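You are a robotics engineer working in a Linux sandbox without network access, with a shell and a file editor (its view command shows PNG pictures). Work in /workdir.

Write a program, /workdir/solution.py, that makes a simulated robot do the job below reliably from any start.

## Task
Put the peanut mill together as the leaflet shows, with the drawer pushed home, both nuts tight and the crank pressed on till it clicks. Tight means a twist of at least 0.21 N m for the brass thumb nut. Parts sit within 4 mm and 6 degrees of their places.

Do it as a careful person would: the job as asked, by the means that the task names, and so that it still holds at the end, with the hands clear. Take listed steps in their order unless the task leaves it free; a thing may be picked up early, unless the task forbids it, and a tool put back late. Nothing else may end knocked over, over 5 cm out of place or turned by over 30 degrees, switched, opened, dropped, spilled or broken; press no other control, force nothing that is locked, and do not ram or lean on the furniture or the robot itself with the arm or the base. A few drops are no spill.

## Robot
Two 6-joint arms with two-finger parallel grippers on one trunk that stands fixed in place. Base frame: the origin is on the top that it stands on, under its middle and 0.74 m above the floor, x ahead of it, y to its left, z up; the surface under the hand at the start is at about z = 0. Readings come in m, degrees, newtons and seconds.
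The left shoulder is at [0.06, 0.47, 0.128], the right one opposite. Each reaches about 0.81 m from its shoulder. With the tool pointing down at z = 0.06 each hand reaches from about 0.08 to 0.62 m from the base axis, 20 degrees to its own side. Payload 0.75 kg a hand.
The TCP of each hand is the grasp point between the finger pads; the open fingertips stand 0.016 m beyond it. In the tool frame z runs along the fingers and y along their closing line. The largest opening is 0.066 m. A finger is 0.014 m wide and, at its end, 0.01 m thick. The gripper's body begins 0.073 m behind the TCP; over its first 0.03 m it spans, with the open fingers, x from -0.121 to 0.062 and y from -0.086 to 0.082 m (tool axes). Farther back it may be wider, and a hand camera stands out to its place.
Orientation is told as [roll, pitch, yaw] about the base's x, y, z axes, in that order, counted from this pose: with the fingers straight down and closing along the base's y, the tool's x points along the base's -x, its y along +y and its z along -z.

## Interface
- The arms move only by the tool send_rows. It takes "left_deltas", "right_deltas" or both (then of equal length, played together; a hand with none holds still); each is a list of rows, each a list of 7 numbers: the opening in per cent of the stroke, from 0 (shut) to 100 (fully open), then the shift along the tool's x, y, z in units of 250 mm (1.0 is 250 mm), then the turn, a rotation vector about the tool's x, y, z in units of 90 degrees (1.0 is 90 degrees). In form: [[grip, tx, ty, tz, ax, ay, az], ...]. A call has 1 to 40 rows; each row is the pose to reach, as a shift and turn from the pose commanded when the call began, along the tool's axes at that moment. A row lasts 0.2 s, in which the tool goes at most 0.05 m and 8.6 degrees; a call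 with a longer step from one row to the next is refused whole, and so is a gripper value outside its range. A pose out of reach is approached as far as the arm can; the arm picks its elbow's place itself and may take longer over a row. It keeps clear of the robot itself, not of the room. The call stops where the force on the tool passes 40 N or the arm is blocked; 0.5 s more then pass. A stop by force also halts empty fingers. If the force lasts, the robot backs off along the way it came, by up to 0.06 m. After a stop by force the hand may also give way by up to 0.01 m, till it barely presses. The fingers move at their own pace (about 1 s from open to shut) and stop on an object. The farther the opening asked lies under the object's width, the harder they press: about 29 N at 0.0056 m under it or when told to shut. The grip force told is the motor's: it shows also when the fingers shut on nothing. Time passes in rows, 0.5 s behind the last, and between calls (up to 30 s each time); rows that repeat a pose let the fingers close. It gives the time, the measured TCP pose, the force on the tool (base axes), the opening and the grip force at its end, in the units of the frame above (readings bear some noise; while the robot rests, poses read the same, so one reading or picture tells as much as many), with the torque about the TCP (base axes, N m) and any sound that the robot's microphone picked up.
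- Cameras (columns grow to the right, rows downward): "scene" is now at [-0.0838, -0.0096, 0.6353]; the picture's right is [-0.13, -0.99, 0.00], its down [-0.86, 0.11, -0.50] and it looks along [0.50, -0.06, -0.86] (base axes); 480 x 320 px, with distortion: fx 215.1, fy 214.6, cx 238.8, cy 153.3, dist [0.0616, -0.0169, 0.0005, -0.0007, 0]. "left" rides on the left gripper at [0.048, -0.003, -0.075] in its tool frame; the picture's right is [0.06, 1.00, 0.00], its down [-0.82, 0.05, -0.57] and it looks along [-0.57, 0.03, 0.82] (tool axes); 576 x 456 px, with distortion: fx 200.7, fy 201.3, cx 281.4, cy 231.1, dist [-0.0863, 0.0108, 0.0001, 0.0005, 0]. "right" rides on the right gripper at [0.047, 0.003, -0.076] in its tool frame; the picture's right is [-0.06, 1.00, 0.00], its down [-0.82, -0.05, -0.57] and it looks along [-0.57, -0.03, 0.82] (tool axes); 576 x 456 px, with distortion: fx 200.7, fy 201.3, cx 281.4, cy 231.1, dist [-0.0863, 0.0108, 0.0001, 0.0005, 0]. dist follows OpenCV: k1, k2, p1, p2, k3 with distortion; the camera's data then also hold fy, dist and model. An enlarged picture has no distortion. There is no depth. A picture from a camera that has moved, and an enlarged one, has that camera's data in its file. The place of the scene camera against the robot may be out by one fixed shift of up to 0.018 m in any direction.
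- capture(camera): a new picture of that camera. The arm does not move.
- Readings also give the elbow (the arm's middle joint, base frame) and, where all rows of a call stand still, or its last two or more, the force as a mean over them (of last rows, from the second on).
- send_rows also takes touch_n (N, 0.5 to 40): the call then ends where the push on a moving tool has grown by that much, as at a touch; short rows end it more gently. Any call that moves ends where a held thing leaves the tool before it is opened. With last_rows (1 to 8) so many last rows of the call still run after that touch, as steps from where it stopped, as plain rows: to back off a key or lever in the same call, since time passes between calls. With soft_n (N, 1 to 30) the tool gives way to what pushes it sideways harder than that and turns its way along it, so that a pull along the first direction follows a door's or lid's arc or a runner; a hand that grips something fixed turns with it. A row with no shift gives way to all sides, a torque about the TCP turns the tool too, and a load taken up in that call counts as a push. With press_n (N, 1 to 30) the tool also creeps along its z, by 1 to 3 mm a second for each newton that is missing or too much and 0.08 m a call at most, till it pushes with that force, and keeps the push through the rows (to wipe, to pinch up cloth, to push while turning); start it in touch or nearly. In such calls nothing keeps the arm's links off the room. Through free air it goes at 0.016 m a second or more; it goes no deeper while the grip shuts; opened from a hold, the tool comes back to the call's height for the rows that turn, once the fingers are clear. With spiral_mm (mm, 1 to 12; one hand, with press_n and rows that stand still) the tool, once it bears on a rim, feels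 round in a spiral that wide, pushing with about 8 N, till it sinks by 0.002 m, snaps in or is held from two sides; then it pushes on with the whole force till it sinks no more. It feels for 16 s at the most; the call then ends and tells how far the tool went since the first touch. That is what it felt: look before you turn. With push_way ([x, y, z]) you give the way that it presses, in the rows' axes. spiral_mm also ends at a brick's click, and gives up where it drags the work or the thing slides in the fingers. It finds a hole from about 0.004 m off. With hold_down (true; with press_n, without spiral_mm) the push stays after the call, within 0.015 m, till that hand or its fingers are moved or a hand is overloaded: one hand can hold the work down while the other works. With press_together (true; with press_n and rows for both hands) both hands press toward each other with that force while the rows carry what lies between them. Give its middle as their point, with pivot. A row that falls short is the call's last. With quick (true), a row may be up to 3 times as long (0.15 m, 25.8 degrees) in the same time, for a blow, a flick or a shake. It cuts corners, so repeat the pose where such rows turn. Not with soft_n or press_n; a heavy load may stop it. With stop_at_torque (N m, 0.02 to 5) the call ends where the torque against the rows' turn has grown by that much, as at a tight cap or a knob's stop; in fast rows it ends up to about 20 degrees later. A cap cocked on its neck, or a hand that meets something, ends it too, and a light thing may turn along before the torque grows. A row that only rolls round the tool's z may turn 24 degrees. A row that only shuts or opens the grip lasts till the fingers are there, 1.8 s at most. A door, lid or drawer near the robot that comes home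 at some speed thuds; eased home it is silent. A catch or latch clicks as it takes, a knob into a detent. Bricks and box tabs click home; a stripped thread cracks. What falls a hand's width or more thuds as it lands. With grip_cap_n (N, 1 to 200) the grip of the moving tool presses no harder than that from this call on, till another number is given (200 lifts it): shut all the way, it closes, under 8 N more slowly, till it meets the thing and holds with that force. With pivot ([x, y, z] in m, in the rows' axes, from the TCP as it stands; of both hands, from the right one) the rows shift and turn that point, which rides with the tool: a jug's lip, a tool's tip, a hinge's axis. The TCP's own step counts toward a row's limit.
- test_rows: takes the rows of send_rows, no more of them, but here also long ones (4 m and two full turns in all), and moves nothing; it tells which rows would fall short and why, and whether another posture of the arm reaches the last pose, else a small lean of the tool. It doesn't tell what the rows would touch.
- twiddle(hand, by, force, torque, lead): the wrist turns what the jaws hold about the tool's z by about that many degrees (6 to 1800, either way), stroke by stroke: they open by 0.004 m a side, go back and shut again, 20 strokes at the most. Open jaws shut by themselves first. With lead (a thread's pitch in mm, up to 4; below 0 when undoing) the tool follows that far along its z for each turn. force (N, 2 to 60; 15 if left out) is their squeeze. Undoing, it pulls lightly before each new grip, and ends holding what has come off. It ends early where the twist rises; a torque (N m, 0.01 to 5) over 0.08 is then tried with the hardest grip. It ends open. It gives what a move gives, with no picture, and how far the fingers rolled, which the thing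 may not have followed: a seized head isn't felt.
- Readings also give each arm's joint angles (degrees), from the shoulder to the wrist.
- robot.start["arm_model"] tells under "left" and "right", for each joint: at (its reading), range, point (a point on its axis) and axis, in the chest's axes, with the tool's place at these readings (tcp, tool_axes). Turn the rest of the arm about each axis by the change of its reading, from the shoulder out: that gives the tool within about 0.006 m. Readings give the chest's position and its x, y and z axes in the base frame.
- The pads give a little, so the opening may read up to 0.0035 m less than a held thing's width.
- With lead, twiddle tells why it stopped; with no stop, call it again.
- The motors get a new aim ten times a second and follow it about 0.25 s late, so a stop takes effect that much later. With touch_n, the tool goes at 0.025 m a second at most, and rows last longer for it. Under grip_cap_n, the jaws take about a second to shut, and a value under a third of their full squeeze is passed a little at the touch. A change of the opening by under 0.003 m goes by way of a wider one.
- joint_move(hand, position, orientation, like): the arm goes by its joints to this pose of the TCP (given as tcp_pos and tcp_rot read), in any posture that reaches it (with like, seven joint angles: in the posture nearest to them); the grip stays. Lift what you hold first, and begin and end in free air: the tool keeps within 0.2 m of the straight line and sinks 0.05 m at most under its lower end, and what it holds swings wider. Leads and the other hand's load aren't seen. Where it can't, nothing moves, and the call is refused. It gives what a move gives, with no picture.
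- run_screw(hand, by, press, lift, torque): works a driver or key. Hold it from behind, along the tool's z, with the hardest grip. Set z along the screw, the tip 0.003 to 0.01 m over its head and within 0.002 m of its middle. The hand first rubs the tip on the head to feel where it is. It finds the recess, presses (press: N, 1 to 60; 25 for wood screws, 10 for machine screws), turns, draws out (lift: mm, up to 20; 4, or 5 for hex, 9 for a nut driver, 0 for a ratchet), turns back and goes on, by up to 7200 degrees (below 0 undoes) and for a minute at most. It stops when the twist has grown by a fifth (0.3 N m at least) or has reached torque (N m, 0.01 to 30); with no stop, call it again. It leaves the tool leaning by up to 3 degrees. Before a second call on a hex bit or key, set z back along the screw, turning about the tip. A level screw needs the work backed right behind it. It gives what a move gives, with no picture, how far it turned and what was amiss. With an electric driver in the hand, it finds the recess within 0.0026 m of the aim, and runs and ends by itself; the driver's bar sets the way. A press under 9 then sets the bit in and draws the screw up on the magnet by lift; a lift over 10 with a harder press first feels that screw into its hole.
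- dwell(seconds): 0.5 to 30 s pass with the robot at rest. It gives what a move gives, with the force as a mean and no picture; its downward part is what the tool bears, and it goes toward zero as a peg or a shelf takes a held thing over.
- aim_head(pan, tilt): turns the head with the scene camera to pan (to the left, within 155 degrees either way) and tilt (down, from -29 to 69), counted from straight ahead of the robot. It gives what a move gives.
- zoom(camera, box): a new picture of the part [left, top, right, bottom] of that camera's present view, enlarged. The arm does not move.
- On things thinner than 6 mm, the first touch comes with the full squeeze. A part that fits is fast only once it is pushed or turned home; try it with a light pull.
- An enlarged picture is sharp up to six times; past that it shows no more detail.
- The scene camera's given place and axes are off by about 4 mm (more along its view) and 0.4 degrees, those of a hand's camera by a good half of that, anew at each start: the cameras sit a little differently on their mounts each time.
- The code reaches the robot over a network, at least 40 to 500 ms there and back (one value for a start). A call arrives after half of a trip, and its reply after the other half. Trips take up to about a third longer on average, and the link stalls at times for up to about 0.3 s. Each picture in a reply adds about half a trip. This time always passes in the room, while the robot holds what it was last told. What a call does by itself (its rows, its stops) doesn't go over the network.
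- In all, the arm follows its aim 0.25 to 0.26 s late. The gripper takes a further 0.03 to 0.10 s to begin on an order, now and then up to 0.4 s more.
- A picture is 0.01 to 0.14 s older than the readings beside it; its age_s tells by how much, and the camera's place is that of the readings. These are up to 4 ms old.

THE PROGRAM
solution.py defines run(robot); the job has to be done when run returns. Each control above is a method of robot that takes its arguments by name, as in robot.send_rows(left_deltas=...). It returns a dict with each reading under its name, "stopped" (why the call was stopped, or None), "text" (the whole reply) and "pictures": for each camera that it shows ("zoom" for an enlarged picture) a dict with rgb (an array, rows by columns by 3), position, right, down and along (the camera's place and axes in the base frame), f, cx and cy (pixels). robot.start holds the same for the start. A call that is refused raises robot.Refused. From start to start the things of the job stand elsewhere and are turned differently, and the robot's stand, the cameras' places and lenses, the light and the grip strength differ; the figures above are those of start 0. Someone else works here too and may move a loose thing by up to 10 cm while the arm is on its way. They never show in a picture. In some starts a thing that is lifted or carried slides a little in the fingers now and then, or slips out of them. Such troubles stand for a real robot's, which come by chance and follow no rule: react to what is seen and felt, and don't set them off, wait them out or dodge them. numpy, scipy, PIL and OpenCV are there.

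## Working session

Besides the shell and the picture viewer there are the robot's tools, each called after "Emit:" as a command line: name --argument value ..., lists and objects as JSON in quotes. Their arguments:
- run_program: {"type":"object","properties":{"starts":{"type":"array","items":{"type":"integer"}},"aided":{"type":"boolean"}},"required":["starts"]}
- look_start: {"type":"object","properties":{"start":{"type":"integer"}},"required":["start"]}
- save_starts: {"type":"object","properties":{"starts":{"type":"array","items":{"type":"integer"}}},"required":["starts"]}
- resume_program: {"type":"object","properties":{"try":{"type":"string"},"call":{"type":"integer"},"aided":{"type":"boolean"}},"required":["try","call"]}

Start 0 reads:
clock: 0.0
left_tcp_pos: [0.3963, 0.4696, 0.2722]
left_tcp_rot: [0.1, 1.1, 0.1]
left_force: [-0.2, 0.7, 0.5]
left_wrist_torque: [0.01, 0.03, -0.01]
left_finger_gap: 0.0662
left_grip_force: 0.2
left_joint angles: [0.1, -3.2, 0.0, 85.3, -0.1, 99.0, 0.1]
left_elbow: [0.1042, 0.4704, 0.4291]
right_tcp_pos: [0.2992, -0.1886, 0.2795]
right_tcp_rot: [-0.9, 0.7, 0.3]
right_force: [0.1, -0.6, -0.8]
right_wrist_torque: [-0.03, 0.0, -0.01]
right_finger_gap: 0.066
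right_grip_force: 0.1
right_joint angles: [49.6, 3.7, 0.0, 75.7, 0.0, 101.8, 49.3]
right_elbow: [0.1101, -0.4108, 0.4247]
chest position: [0.0, -0.0, 0.128]
chest axes: [[1.0, -0.0002, 0.0], [0.0002, 1.0, 0.0], [0.0, 0.0, 1.0]]
head pan, tilt: [-7.2, 59.7]
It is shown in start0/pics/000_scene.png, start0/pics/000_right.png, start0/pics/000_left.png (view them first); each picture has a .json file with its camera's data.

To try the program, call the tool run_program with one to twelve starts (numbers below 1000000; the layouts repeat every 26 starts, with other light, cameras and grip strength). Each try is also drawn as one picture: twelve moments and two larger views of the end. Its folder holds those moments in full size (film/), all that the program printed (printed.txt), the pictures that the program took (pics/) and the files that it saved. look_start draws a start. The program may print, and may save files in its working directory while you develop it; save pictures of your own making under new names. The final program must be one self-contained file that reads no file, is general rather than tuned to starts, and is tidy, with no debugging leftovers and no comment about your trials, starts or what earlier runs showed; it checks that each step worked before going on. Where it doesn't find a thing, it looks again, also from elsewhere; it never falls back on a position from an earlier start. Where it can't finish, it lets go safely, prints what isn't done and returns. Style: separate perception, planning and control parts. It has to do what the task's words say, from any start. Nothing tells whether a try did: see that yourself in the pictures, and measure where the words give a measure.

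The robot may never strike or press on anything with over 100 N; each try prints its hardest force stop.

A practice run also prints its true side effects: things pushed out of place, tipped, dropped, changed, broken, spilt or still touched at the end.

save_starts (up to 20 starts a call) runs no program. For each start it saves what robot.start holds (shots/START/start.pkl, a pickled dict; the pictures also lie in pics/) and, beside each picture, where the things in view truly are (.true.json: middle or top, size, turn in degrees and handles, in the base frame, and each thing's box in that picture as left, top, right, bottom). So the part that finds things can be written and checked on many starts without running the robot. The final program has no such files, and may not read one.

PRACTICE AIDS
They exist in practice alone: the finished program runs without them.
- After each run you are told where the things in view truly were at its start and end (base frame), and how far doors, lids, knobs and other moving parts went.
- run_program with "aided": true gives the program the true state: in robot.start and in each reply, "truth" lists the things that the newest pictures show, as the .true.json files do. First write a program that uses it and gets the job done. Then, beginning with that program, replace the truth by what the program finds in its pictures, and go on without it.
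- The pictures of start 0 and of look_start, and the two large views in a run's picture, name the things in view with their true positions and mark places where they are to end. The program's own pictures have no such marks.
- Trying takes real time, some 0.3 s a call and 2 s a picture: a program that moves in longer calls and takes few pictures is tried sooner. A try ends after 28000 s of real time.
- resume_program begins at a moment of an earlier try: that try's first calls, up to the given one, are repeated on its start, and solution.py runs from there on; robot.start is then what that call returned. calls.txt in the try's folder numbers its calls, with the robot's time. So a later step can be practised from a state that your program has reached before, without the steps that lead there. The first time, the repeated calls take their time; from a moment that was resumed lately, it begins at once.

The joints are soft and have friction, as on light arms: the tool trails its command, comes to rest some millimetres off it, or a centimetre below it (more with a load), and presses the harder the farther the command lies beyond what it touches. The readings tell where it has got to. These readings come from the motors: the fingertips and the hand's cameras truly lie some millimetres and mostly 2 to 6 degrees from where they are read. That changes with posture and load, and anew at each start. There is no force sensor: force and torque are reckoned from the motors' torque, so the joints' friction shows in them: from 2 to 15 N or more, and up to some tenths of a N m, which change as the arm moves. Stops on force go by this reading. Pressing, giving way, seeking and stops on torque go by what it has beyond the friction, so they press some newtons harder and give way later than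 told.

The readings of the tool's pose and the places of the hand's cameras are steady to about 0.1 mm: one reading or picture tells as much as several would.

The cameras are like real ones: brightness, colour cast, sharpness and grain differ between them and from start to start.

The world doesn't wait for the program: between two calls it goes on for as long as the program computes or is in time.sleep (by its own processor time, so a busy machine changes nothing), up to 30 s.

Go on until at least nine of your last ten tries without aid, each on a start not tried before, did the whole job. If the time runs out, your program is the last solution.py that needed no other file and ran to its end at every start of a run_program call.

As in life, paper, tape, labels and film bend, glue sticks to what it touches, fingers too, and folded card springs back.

```bash
cd /workdir; ls -laR . | head -50; cat start0/pics/*.json; nproc; free -g; python3 -V
```

```text
.:
total 16
drwxr-xr-x  4 agent agent 4096 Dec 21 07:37 .
drwxr-xr-x 22 root  root  4096 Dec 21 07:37 ..
drwxr-xr-x  2 agent agent 4096 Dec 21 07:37 pics
drwxr-xr-x  3 agent agent 4096 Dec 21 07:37 start0

./pics:
total 8
drwxr-xr-x 2 agent agent 4096 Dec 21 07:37 .
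drwxr-xr-x 4 agent agent 4096 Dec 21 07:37 ..

./start0:
total 12
drwxr-xr-x 3 agent agent 4096 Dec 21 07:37 .
drwxr-xr-x 4 agent agent 4096 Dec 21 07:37 ..
drwxr-xr-x 2 agent agent 4096 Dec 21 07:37 pics

./start0/pics:
total 864
drwxr-xr-x 2 agent agent   4096 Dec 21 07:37 .
drwxr-xr-x 3 agent agent   4096 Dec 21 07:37 ..
-rw-r--r-- 1 agent agent    273 Jan  1  1970 000_left.json
-rw-r--r-- 1 agent agent 299316 Jan  1  1970 000_left.png
-rw-r--r-- 1 agent agent    279 Jan  1  1970 000_right.json
-rw-r--r-- 1 agent agent 328763 Jan  1  1970 000_right.png
-rw-r--r-- 1 agent agent    279 Jan  1  1970 000_scene.json
-rw-r--r-- 1 agent agent 227644 Jan  1  1970 000_scene.png
{"position": [0.349, 0.4669, 0.348], "right": [-0.0601, 0.9981, 0.0024], "down": [0.8277, 0.0485, 0.5591], "along": [0.558, 0.0356, -0.8292], "f": 200.7, "cx": 281.4, "cy": 231.1, "fy": 201.3, "dist": [-0.0863, 0.0108, 0.0001, 0.0005, 0], "model": "radial", "age_s": 0.029}{"position": [0.2527, -0.1846, 0.3558], "right": [0.0558, 0.9983, -0.0167], "down": [0.8239, -0.0365, 0.5656], "along": [0.5639, -0.0453, -0.8245], "f": 200.7, "cx": 281.4, "cy": 231.1, "fy": 201.3, "dist": [-0.0863, 0.0108, 0.0001, 0.0005, 0], "model": "radial", "age_s": 0.024}{"position": [-0.0838, -0.0096, 0.6353], "right": [-0.1262, -0.992, 0.0], "down": [-0.8563, 0.1089, -0.5049], "along": [0.5008, -0.0637, -0.8632], "f": 215.1, "cx": 238.8, "cy": 153.3, "fy": 214.6, "dist": [0.0616, -0.0169, 0.0005, -0.0007, 0], "model": "radial", "age_s": 0.029}2
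               total        used        free      shared  buff/cache   available
Mem:               3           0           3           0           0           3
Swap:              0           0           0
Python 3.13.15
```

View /workdir/start0/pics/000_scene.png

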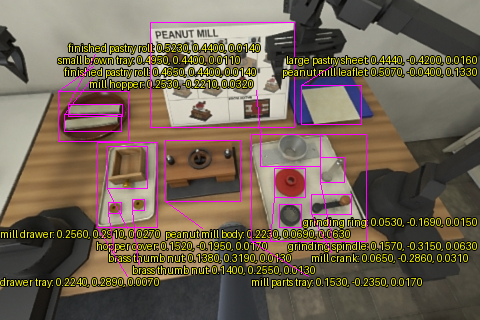

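View /workdir/start0/pics/000_right.png

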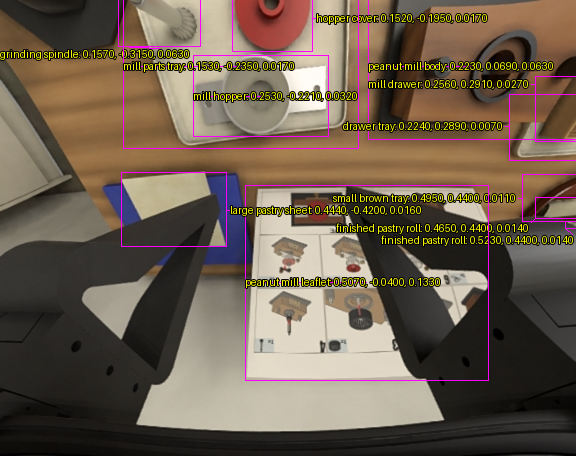

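View /workdir/start0/pics/000_left.png

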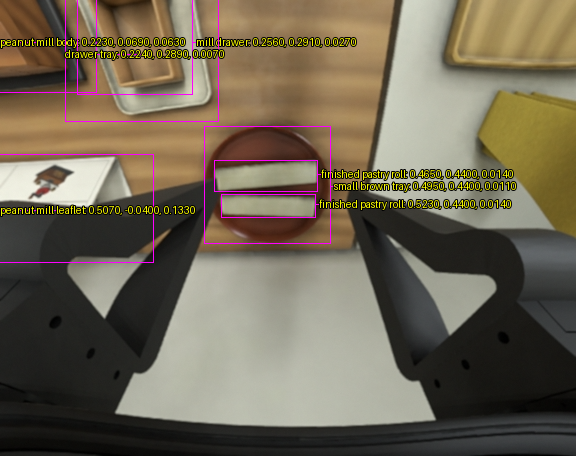

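Emit:
save_starts --starts '[0,1,2,3,4,5,6,7,8,9,10,11,12]'

```text
shots/0: start.pkl, pics/000_scene.true.json, pics/000_right.true.json, pics/000_left.true.json
shots/1: start.pkl, pics/000_scene.true.json, pics/000_right.true.json, pics/000_left.true.json
shots/2: start.pkl, pics/000_scene.true.json, pics/000_right.true.json, pics/000_left.true.json
shots/3: start.pkl, pics/000_scene.true.json, pics/000_right.true.json, pics/000_left.true.json
shots/4: start.pkl, pics/000_scene.true.json, pics/000_right.true.json, pics/000_left.true.json
shots/5: start.pkl, pics/000_scene.true.json, pics/000_right.true.json, pics/000_left.true.json
shots/6: start.pkl, pics/000_scene.true.json, pics/000_right.true.json, pics/000_left.true.json
shots/7: start.pkl, pics/000_scene.true.json, pics/000_right.true.json, pics/000_left.true.json
shots/8: start.pkl, pics/000_scene.true.json, pics/000_right.true.json, pics/000_left.true.json
shots/9: start.pkl, pics/000_scene.true.json, pics/000_right.true.json, pics/000_left.true.json
shots/10: start.pkl, pics/000_scene.true.json, pics/000_right.true.json, pics/000_left.true.json
shots/11: start.pkl, pics/000_scene.true.json, pics/000_right.true.json, pics/000_left.true.json
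shots/12: start.pkl, pics/000_scene.true.json, pics/000_right.true.json, pics/000_left.true.json
```

```bash
cd /workdir; cat > solution.py <<'EOF'
import numpy as np, pickle
def run(robot):
    s = robot.start
    print({k:(v if k not in ('pictures',) else None) for k,v in s.items()})
    print([m for m in dir(robot) if not m.startswith('_')])
    for box in ([150,20,300,130],[155,35,230,90],[220,35,295,90],[160,75,235,130],[220,75,295,130],[160,135,250,205],[95,138,165,228],[250,130,370,235],[265,130,325,175],[270,165,320,232],[305,150,360,222]):
        r = robot.zoom(camera='scene', box=box)
        print(r['text'])
EOF
```

```text
(no output)
```

Emit:
run_program --starts '[0]' --aided true

```text
start 0: the program ran to its end; ended at 6 s after 11 calls; force stops 0; side effects: none; picture: runs/002_start0/film.png
truly, at the start (base frame, m): peanut mill body middle [0.223, 0.069, 0.063], turned -90.0 degrees; mill drawer middle [0.256, 0.291, 0.027], turned -88.0 degrees; grinding ring middle [0.053, -0.169, 0.015], turned -88.0 degrees; grinding spindle middle [0.157, -0.315, 0.063], turned -88.0 degrees; mill hopper middle [0.253, -0.221, 0.032], turned -88.0 degrees; hopper cover middle [0.152, -0.195, 0.017], turned -88.0 degrees; brass thumb nut middle [0.138, 0.319, 0.013], turned -88.0 degrees; brass thumb nut middle [0.14, 0.255, 0.013], turned -88.0 degrees; mill crank middle [0.065, -0.286, 0.031], turned -88.0 degrees; finished pastry roll middle [0.465, 0.44, 0.014], turned -87.0 degrees; small brown tray middle [0.495, 0.44, 0.011], turned -90.0 degrees; finished pastry roll middle [0.523, 0.44, 0.014], turned -94.0 degrees; peanut mill leaflet middle [0.507, -0.04, 0.133], turned -92.0 degrees; mill parts tray middle [0.153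, -0.235, 0.017], turned -88.0 degrees; drawer tray middle [0.224, 0.289, 0.007], turned -88.0 degrees; large pastry sheet middle [0.444, -0.42, 0.016]
truly, at the end (base frame, m): peanut mill body middle [0.223, 0.069, 0.063], turned -90.0 degrees; mill drawer middle [0.256, 0.291, 0.027], turned -88.0 degrees; grinding ring middle [0.053, -0.169, 0.015], turned -88.0 degrees; grinding spindle middle [0.157, -0.315, 0.063], turned -88.0 degrees; mill hopper middle [0.253, -0.221, 0.032], turned -88.0 degrees; hopper cover middle [0.152, -0.195, 0.017], turned -88.0 degrees; brass thumb nut middle [0.138, 0.319, 0.013], turned -88.0 degrees; brass thumb nut middle [0.14, 0.255, 0.013], turned -88.0 degrees; mill crank middle [0.065, -0.286, 0.031], turned -88.0 degrees; finished pastry roll middle [0.465, 0.44, 0.014], turned -87.0 degrees; small brown tray middle [0.495, 0.44, 0.011], turned -90.0 degrees; finished pastry roll middle [0.523, 0.44, 0.014], turned -94.0 degrees; peanut mill leaflet middle [0.507, -0.04, 0.133], turned -92.0 degrees; mill parts tray middle [0.153, -0.235, 0.017], turned -88.0 degrees; drawer tray middle [0.224, 0.289, 0.007], turned -88.0 degrees; large pastry sheet middle [0.444, -0.42, 0.016]
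top_z': [0.0, 0.265]}, {'name': 'mill parts tray', 'centre': [0.153, -0.235, 0.017], 'size': [0.27, 0.31, 0.034], 'yaw': -88.0, 'tilt': 0, 'foot_top_z': [0.0, 0.034]}, {'name': 'drawer tray', 'centre': [0.224, 0.289, 0.007], 'size': [0.15, 0.26, 0.014], 'yaw': -88.0, 'tilt': 0, 'foot_top_z': [0.0, 0.014]}, {'name': 'large pastry sheet', 'centre': [0.444, -0.42, 0.016], 'corners': [[0.529, -0.505, 0.016], [0.529, -0.335, 0.016], [0.359, -0.335, 0.016], [0.359, -0.505, 0.016]], 'top_z': 0.016}], 'pictures': None, 'arm_model': {'left': {'at': [0.11, -3.15, 0.0, 85.31, -0.12, 99.02, 0.12], 'range': [[-175.0, 175.0], [-104.0, 70.0], [0.0, 0.0], [2.0, 178.0], [-175.0, 175.0], [-105.0, 126.0], [-175.0, 175.0]], 'point': [[0.06, 0.47, -0.048], [0.06, 0.47, 0.0], [0.06, 0.47, 0.0], [0.103, 0.4699, 0.3029], [0.3011, 0.4695, 0.3301], [0.4002, 0.4693, 0.3438], [0.398, 0.4695, 0.239]], 'axis': [[0.0, 0.0, -1.0], [0.002, 1.0, 0.0], [0.0, 0.0, 0.0], [0.002, 1.0, 0.0], [-0.9907, 0.0019, -0.1364], [0.0017, 1.0, 0.002], [0.0206, -0.0021, 0.9998]], 'slides': [False, False, False, False, False, False, False], 'tcp': [0.3961, 0.4697, 0.1441], 'tool_axes': [[-0.9998, -0.0013, 0.0198], [-0.0012, 1.0, 0.0021], [-0.0198, 0.0021, -0.9998]]}, 'right': {'at': [49.63, 3.65, 0.0, 75.68, 0.02, 101.83, 49.31], 'range': [[-175.0, 175.0], [-104.0, 70.0], [0.0, 0.0], [2.0, 178.0], [-175.0, 175.0], [-105.0, 126.0], [-175.0, 175.0]], 'point': [[0.06, -0.47, -0.048], [0.06, -0.47, 0.0], [0.06, -0.47, 0.0], [0.1109, -0.4102, 0.2956], [0.2382, -0.2604, 0.3326], [0.3019, -0.1856, 0.3511], [0.3004, -0.1872, 0.2464]], 'axis': [[0.0, 0.0, 1.0], [-0.7618, 0.6478, 0.0], [0.0, 0.0, 0.0], [-0.7618, 0.6478, 0.0], [0.6366, 0.7487, 0.185], [-0.7619, 0.6477, 0.0004], [-0.0135, -0.0154, -0.9998]], 'slides': [False, False,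 False, False, False, False, False], 'tcp': [0.2992, -0.1886, 0.1514], 'tool_axes': [[-0.9999, -0.0047, 0.0128], [-0.0049, 0.9999, -0.0153], [-0.0128, -0.0154, -0.9998]]}}}
['Refused', 'start']
2.97 times; it has an f, cx and cy of its own
5.92 times; it has an f, cx and cy of its own
5.95 times; it has an f, cx and cy of its own
5.85 times; it has an f, cx and cy of its own
5.86 times; it has an f, cx and cy of its own
4.58 times; it has an f, cx and cy of its own
3.60 times; it has an f, cx and cy of its own
3.06 times; it has an f, cx and cy of its own
7.11 times; it has an f, cx and cy of its own
4.81 times; it has an f, cx and cy of its own
4.49 times; it has an f, cx and cy of its own
```

```bash
cd /workdir; ls -R runs/002_start0; cat runs/002_start0/printed.txt | head -c 6000; echo; cat shots/0/pics/000_scene.true.json; cat runs/002_start0/calls.txt
```

```text
runs/002_start0:
calls.txt
film
film.png
pics
printed.txt
solution.py

runs/002_start0/film:
00_0s.png
01_0s.png
02_0s.png
03_6s.png
04_6s.png
05_6s.png
06_6s.png
07_6s.png
08_6s.png
09_6s.png
10_6s.png
11_6s.png

runs/002_start0/pics:
000_left.json
000_left.png
000_right.json
000_right.png
000_scene.json
000_scene.png
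001_zoom.json
001_zoom.png
002_zoom.json
002_zoom.png
003_zoom.json
003_zoom.png
004_zoom.json
004_zoom.png
005_zoom.json
005_zoom.png
006_zoom.json
006_zoom.png
007_zoom.json
007_zoom.png
008_zoom.json
008_zoom.png
009_zoom.json
009_zoom.png
010_zoom.json
010_zoom.png
012_zoom.json
012_zoom.png
{'stopped': None, 'text': 'clock: 0.0\nleft_tcp_pos: [0.3963, 0.4696, 0.2722]\nleft_tcp_rot: [0.1, 1.1, 0.1]\nleft_force: [-0.2, 0.7, 0.5]\nleft_wrist_torque: [0.01, 0.03, -0.01]\nleft_finger_gap: 0.0662\nleft_grip_force: 0.2\nleft_joint angles: [0.1, -3.2, 0.0, 85.3, -0.1, 99.0, 0.1]\nleft_elbow: [0.1042, 0.4704, 0.4291]\nright_tcp_pos: [0.2992, -0.1886, 0.2795]\nright_tcp_rot: [-0.9, 0.7, 0.3]\nright_force: [0.1, -0.6, -0.8]\nright_wrist_torque: [-0.03, 0.0, -0.01]\nright_finger_gap: 0.066\nright_grip_force: 0.1\nright_joint angles: [49.6, 3.7, 0.0, 75.7, 0.0, 101.8, 49.3]\nright_elbow: [0.1101, -0.4108, 0.4247]\nchest position: [0.0, -0.0, 0.128]\nchest axes: [[1.0, -0.0002, 0.0], [0.0002, 1.0, 0.0], [0.0, 0.0, 1.0]]\nhead pan, tilt: [-7.2, 59.7]', 'clock': 0.0, 'left_tcp_pos': [0.3963, 0.4696, 0.2722], 'left_tcp_rot': [0.1, 1.1, 0.1], 'left_force': [-0.2, 0.7, 0.5], 'left_wrist_torque': [0.01, 0.03, -0.01], 'left_finger_gap': 0.0662, 'left_grip_force': 0.2, 'left_joint angles': [0.1, -3.2, 0.0, 85.3, -0.1, 99.0, 0.1], 'left_elbow': [0.1042, 0.4704, 0.4291], 'right_tcp_pos': [0.2992, -0.1886, 0.2795], 'right_tcp_rot': [-0.9, 0.7, 0.3], 'right_force': [0.1, -0.6, -0.8], 'right_wrist_torque': [-0.03, 0.0, -0.01], 'right_finger_gap': 0.066, 'right_grip_force': 0.1, 'right_joint angles': [49.6, 3.7, 0.0, 75.7, 0.0, 101.8, 49.3], 'right_elbow': [0.1101, -0.4108, 0.4247], 'chest position': [0.0, -0.0, 0.128], 'chest axes': [[1.0, -0.0002, 0.0], [0.0002, 1.0, 0.0], [0.0, 0.0, 1.0]],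 'head pan, tilt': [-7.2, 59.7], 'truth': [{'name': 'peanut mill body', 'centre': [0.223, 0.069, 0.063], 'size': [0.22, 0.16, 0.125], 'yaw': -90.0, 'tilt': 0, 'foot_top_z': [0.0, 0.125]}, {'name': 'mill drawer', 'centre': [0.256, 0.291, 0.027], 'size': [0.094, 0.129, 0.045], 'yaw': -88.0, 'tilt': 0, 'foot_top_z': [0.004, 0.049]}, {'name': 'grinding ring', 'centre': [0.053, -0.169, 0.015], 'size': [0.056, 0.056, 0.022], 'yaw': -88.0, 'tilt': 0, 'foot_top_z': [0.004, 0.026]}, {'name': 'grinding spindle', 'centre': [0.157, -0.315, 0.063], 'size': [0.035, 0.035, 0.118], 'yaw': -88.0, 'tilt': 0, 'foot_top_z': [0.004, 0.122]}, {'name': 'mill hopper', 'centre': [0.253, -0.221, 0.032], 'size': [0.19, 0.091, 0.055], 'yaw': -88.0, 'tilt': 0, 'foot_top_z': [0.004, 0.059]}, {'name': 'hopper cover', 'centre': [0.152, -0.195, 0.017], 'size': [0.094, 0.094, 0.026], 'yaw': -88.0, 'tilt': 0, 'foot_top_z': [0.004, 0.03]}, {'name': 'brass thumb nut', 'centre': [0.138, 0.319, 0.013], 'size': [0.028, 0.028, 0.018], 'yaw': -88.0, 'tilt': 0, 'foot_top_z': [0.004, 0.022]}, {'name': 'brass thumb nut', 'centre': [0.14, 0.255, 0.013], 'size': [0.028, 0.028, 0.018], 'yaw': -88.0, 'tilt': 0, 'foot_top_z': [0.004, 0.022]}, {'name': 'mill crank', 'centre': [0.065, -0.286, 0.031], 'size': [0.096, 0.026, 0.054], 'yaw': -88.0, 'tilt': 0, 'foot_top_z': [0.004, 0.058]}, {'name': 'finished pastry roll', 'centre': [0.465, 0.44, 0.014], 'size': [0.17, 0.036, 0.02], 'yaw': -87.0, 'tilt': 2, 'foot_top_z': [0.003, 0.025]}, {'name': 'small brown tray', 'centre': [0.495, 0.44, 0.011], 'size': [0.22, 0.22, 0.023], 'yaw': -90.0, 'tilt': 0, 'foot_top_z': [0.0, 0.023]}, {'name': 'finished pastry roll', 'centre': [0.523, 0.44, 0.014], 'size': [0.17, 0.036, 0.02], 'yaw': -94.0, 'tilt': 2, 'foot_top_z': [0.003, 0.025]},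 {'name': 'peanut mill leaflet', 'centre': [0.507, -0.04, 0.133], 'size': [0.42, 0.193, 0.265], 'yaw': -92.0, 'tilt': 0, 'foot_top_z': [0.0, 0.265]}, {'name': 'mill parts tray', 'centre': [0.153, -0.235, 0.017], 'size': [0.27, 0.31, 0.034], 'yaw': -88.0, 'tilt': 0, 'foot_top_z': [0.0, 0.034]}, {'name': 'drawer tray', 'centre': [0.224, 0.289, 0.007], 'size': [0.15, 0.26, 0.014], 'yaw': -88.0, 'tilt': 0, 'foot_top_z': [0.0, 0.014]}, {'name': 'large pastry sheet', 'centre': [0.444, -0.42, 0.016], 'corners': [[0.529, -0.505, 0.016], [0.529, -0.335, 0.016], [0.359, -0.335, 0.016], [0.359, -0.505, 0.016]], 'top_z': 0.016}], 'pictures': None, 'arm_model': {'left': {'at': [0.11, -3.15, 0.0, 85.31, -0.12, 99.02, 0.12], 'range': [[-175.0, 175.0], [-104.0, 70.0], [0.0, 0.0], [2.0, 178.0], [-175.0, 175.0], [-105.0, 126.0], [-175.0, 175.0]], 'point': [[0.06, 0.47, -0.048], [0.06, 0.47, 0.0], [0.06, 0.47, 0.0], [0.103, 0.4699, 0.3029], [0.3011, 0.4695, 0.3301], [0.4002, 0.4693, 0.3438], [0.398, 0.4695, 0.239]], 'axis': [[0.0, 0.0, -1.0], [0.002, 1.0, 0.0], [0.0, 0.0, 0.0], [0.002, 1.0, 0.0], [-0.9907, 0.0019, -0.1364], [0.0017, 1.0, 0.002], [0.0206, -0.0021, 0.9998]], 'slides': [False, False, False, False, False, False, False], 'tcp': [0.3961, 0.4697, 0.1441], 'tool_axes': [[-0.9998, -0.0013, 0.0198], [-0.0012, 1.0, 0.0021], [-0.0198, 0.0021, -0.9998]]}, 'right': {'at': [49.63, 3.65, 0.0, 75.68, 0.02, 101.83, 49.31], 'range': [[-175.0, 175.0], [-104.0, 70.0], [0.0, 0.0], [2.0, 178.0], [-175.0, 175.0], [-105.0, 126.0], [-175.0, 175.0]], 'point': [[0.06, -0.47, -0.048], [0.06, -0.47, 0.0], [0.06, -0.47, 0.0], [0.1109, -0.4102, 0.2956], [0.2382, -0.2604, 0.3326], [0.3019, -0.1856, 0.3511], [0.3004, -0.1872, 0.2464]], 'axis': [[0.0, 0.0, 1.0], [-0.7618, 0.6478, 0.0], [0.0, 0.0, 0.0], [-0.7618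, 0.6478, 0.0], [0.6366, 0.7487, 0.185], [-0.7619, 0.6477, 0.0004], [-0.0135, -0.0154, -0.9998]], 'slides': [False, False, False, False, False, False, False], 'tcp': [0.2992, -0.1886, 0.1514], 'tool_axes': [[-0.9999, -0.0047, 0.0128], [-0.0049, 0.9999, -0.0153], [-0.0128, -0.0154, -0.9998]]}}}
['Refused', 'start']
2.97 times; it has an f, cx and cy of its own
5.92 times; it has an f, cx and cy of its own
5.95 times; it has an f, cx and cy of its own
5.85 times; it has an f, cx and cy of its own
5.86 times; it has an f, cx and cy of its own
4.58 times; it has an f, cx and cy of its own
3.60 times; it has an f, cx and cy of its own
3.06 times; it has an f, cx and cy of its own
7.11 times; it has an f, cx and cy of its own
4.81 times; it has an f, cx and cy of its own
4.49 times; it has an f, cx and cy of its own

{"time_s": 0.0, "things": [{"name": "peanut mill body", "centre": [0.223, 0.069, 0.063], "size": [0.22, 0.16, 0.125], "yaw": -90.0, "tilt": 0, "foot_top_z": [0.0, 0.125], "box": [165, 140, 240, 201]}, {"name": "mill drawer", "centre": [0.256, 0.291, 0.027], "size": [0.094, 0.129, 0.045], "yaw": -88.0, "tilt": 0, "foot_top_z": [0.004, 0.049], "box": [107, 146, 147, 188]}, {"name": "grinding ring", "centre": [0.053, -0.169, 0.015], "size": [0.056, 0.056, 0.022], "yaw": -88.0, "tilt": 0, "foot_top_z": [0.004, 0.026], "box": [279, 204, 301, 227]}, {"name": "grinding spindle", "centre": [0.157, -0.315, 0.063], "size": [0.035, 0.035, 0.118], "yaw": -88.0, "tilt": 0, "foot_top_z": [0.004, 0.122], "box": [320, 157, 344, 182]}, {"name": "mill hopper", "centre": [0.253, -0.221, 0.032], "size": [0.19, 0.091, 0.055], "yaw": -88.0, "tilt": 0, "foot_top_z": [0.004, 0.059], "box": [260, 134, 320, 166]}, {"name": "hopper cover", "centre": [0.152, -0.195, 0.017], "size": [0.094, 0.094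, 0.026], "yaw": -88.0, "tilt": 0, "foot_top_z": [0.004, 0.03], "box": [274, 168, 305, 197]}, {"name": "brass thumb nut", "centre": [0.138, 0.319, 0.013], "size": [0.028, 0.028, 0.018], "yaw": -88.0, "tilt": 0, "foot_top_z": [0.004, 0.022], "box": [108, 202, 121, 213]}, {"name": "brass thumb nut", "centre": [0.14, 0.255, 0.013], "size": [0.028, 0.028, 0.018], "yaw": -88.0, "tilt": 0, "foot_top_z": [0.004, 0.022], "box": [132, 199, 144, 210]}, {"name": "mill crank", "centre": [0.065, -0.286, 0.031], "size": [0.096, 0.026, 0.054], "yaw": -88.0, "tilt": 0, "foot_top_z": [0.004, 0.058], "box": [311, 194, 351, 214]}, {"name": "finished pastry roll", "centre": [0.465, 0.44, 0.014], "size": [0.17, 0.036, 0.02], "yaw": -87.0, "tilt": 2, "foot_top_z": [0.003, 0.025], "box": [64, 114, 121, 131]}, {"name": "small brown tray", "centre": [0.495, 0.44, 0.011], "size": [0.22, 0.22, 0.023], "yaw": -90.0, "tilt": 0, "foot_top_z": [0.0, 0.023], "box": [58, 91, 128, 141]}, {"name": "finished pastry roll", "centre": [0.523, 0.44, 0.014], "size": [0.17, 0.036, 0.02], "yaw": -94.0, "tilt": 2, "foot_top_z": [0.003, 0.025], "box": [68, 104, 122, 116]}, {"name": "peanut mill leaflet", "centre": [0.507, -0.04, 0.133], "size": [0.42, 0.193, 0.265], "yaw": -92.0, "tilt": 0, "foot_top_z": [0.0, 0.265], "box": [150, 22, 294, 127]}, {"name": "mill parts tray", "centre": [0.153, -0.235, 0.017], "size": [0.27, 0.31, 0.034], "yaw": -88.0, "tilt": 0, "foot_top_z": [0.0, 0.034], "box": [251, 134, 366, 241]}, {"name": "drawer tray", "centre": [0.224, 0.289, 0.007], "size": [0.15, 0.26, 0.014], "yaw": -88.0, "tilt": 0, "foot_top_z": [0.0, 0.014], "box": [97, 142, 157, 227]}, {"name": "large pastry sheet", "centre": [0.444, -0.42, 0.016], "corners": [[0.529, -0.505, 0.016], [0.529, -0.335, 0.016], [0.359, -0.335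, 0.016], [0.359, -0.505, 0.016]], "top_z": 0.016, "box": [301, 85, 361, 124]}]}1 0.3 s zoom
2 0.8 s zoom
3 1.4 s zoom
4 1.9 s zoom
5 2.5 s zoom
6 3.1 s zoom
7 3.6 s zoom
8 4.2 s zoom
9 4.8 s zoom
10 5.4 s zoom
11 5.9 s zoom
```

View /workdir/runs/002_start0/pics/001_zoom.png

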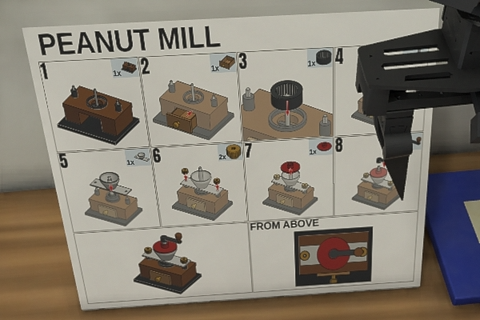

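```bash
cd /workdir; cat > mont.py <<'EOF'
import sys, cv2, numpy as np
# usage: mont.py out cols scale files...
out=sys.argv[1]; cols=int(sys.argv[2]); sc=float(sys.argv[3]); fs=sys.argv[4:]
ims=[cv2.imread(f) for f in fs]
ims=[cv2.resize(i,None,fx=sc,fy=sc,interpolation=cv2.INTER_CUBIC if sc>=1 else cv2.INTER_AREA) for i in ims]
h=max(i.shape[0] for i in ims); w=max(i.shape[1] for i in ims)
rows=(len(ims)+cols-1)//cols
M=np.zeros((rows*h,cols*w,3),np.uint8)
for k,i in enumerate(ims):
    r,c=divmod(k,cols); M[r*h:r*h+i.shape[0],c*w:c*w+i.shape[1]]=i
    p=fs[k].split('/'); lab=(p[-3]+'/' if len(p)>2 else '')+p[-1][:-4]
    cv2.putText(M,lab[-28:],(c*w+2,r*h+11),cv2.FONT_HERSHEY_SIMPLEX,0.4,(0,255,255),1)
cv2.imwrite(out,M)
EOF
P=runs/002_start0/pics; python3 mont.py /tmp/a.png 2 1.5 $P/002_zoom.png $P/003_zoom.png $P/004_zoom.png $P/005_zoom.png;  python3 mont.py /tmp/b.png 3 1.2 $P/006_zoom.png $P/007_zoom.png $P/008_zoom.png $P/009_zoom.png $P/010_zoom.png $P/012_zoom.png
```

```text
(no output)
```

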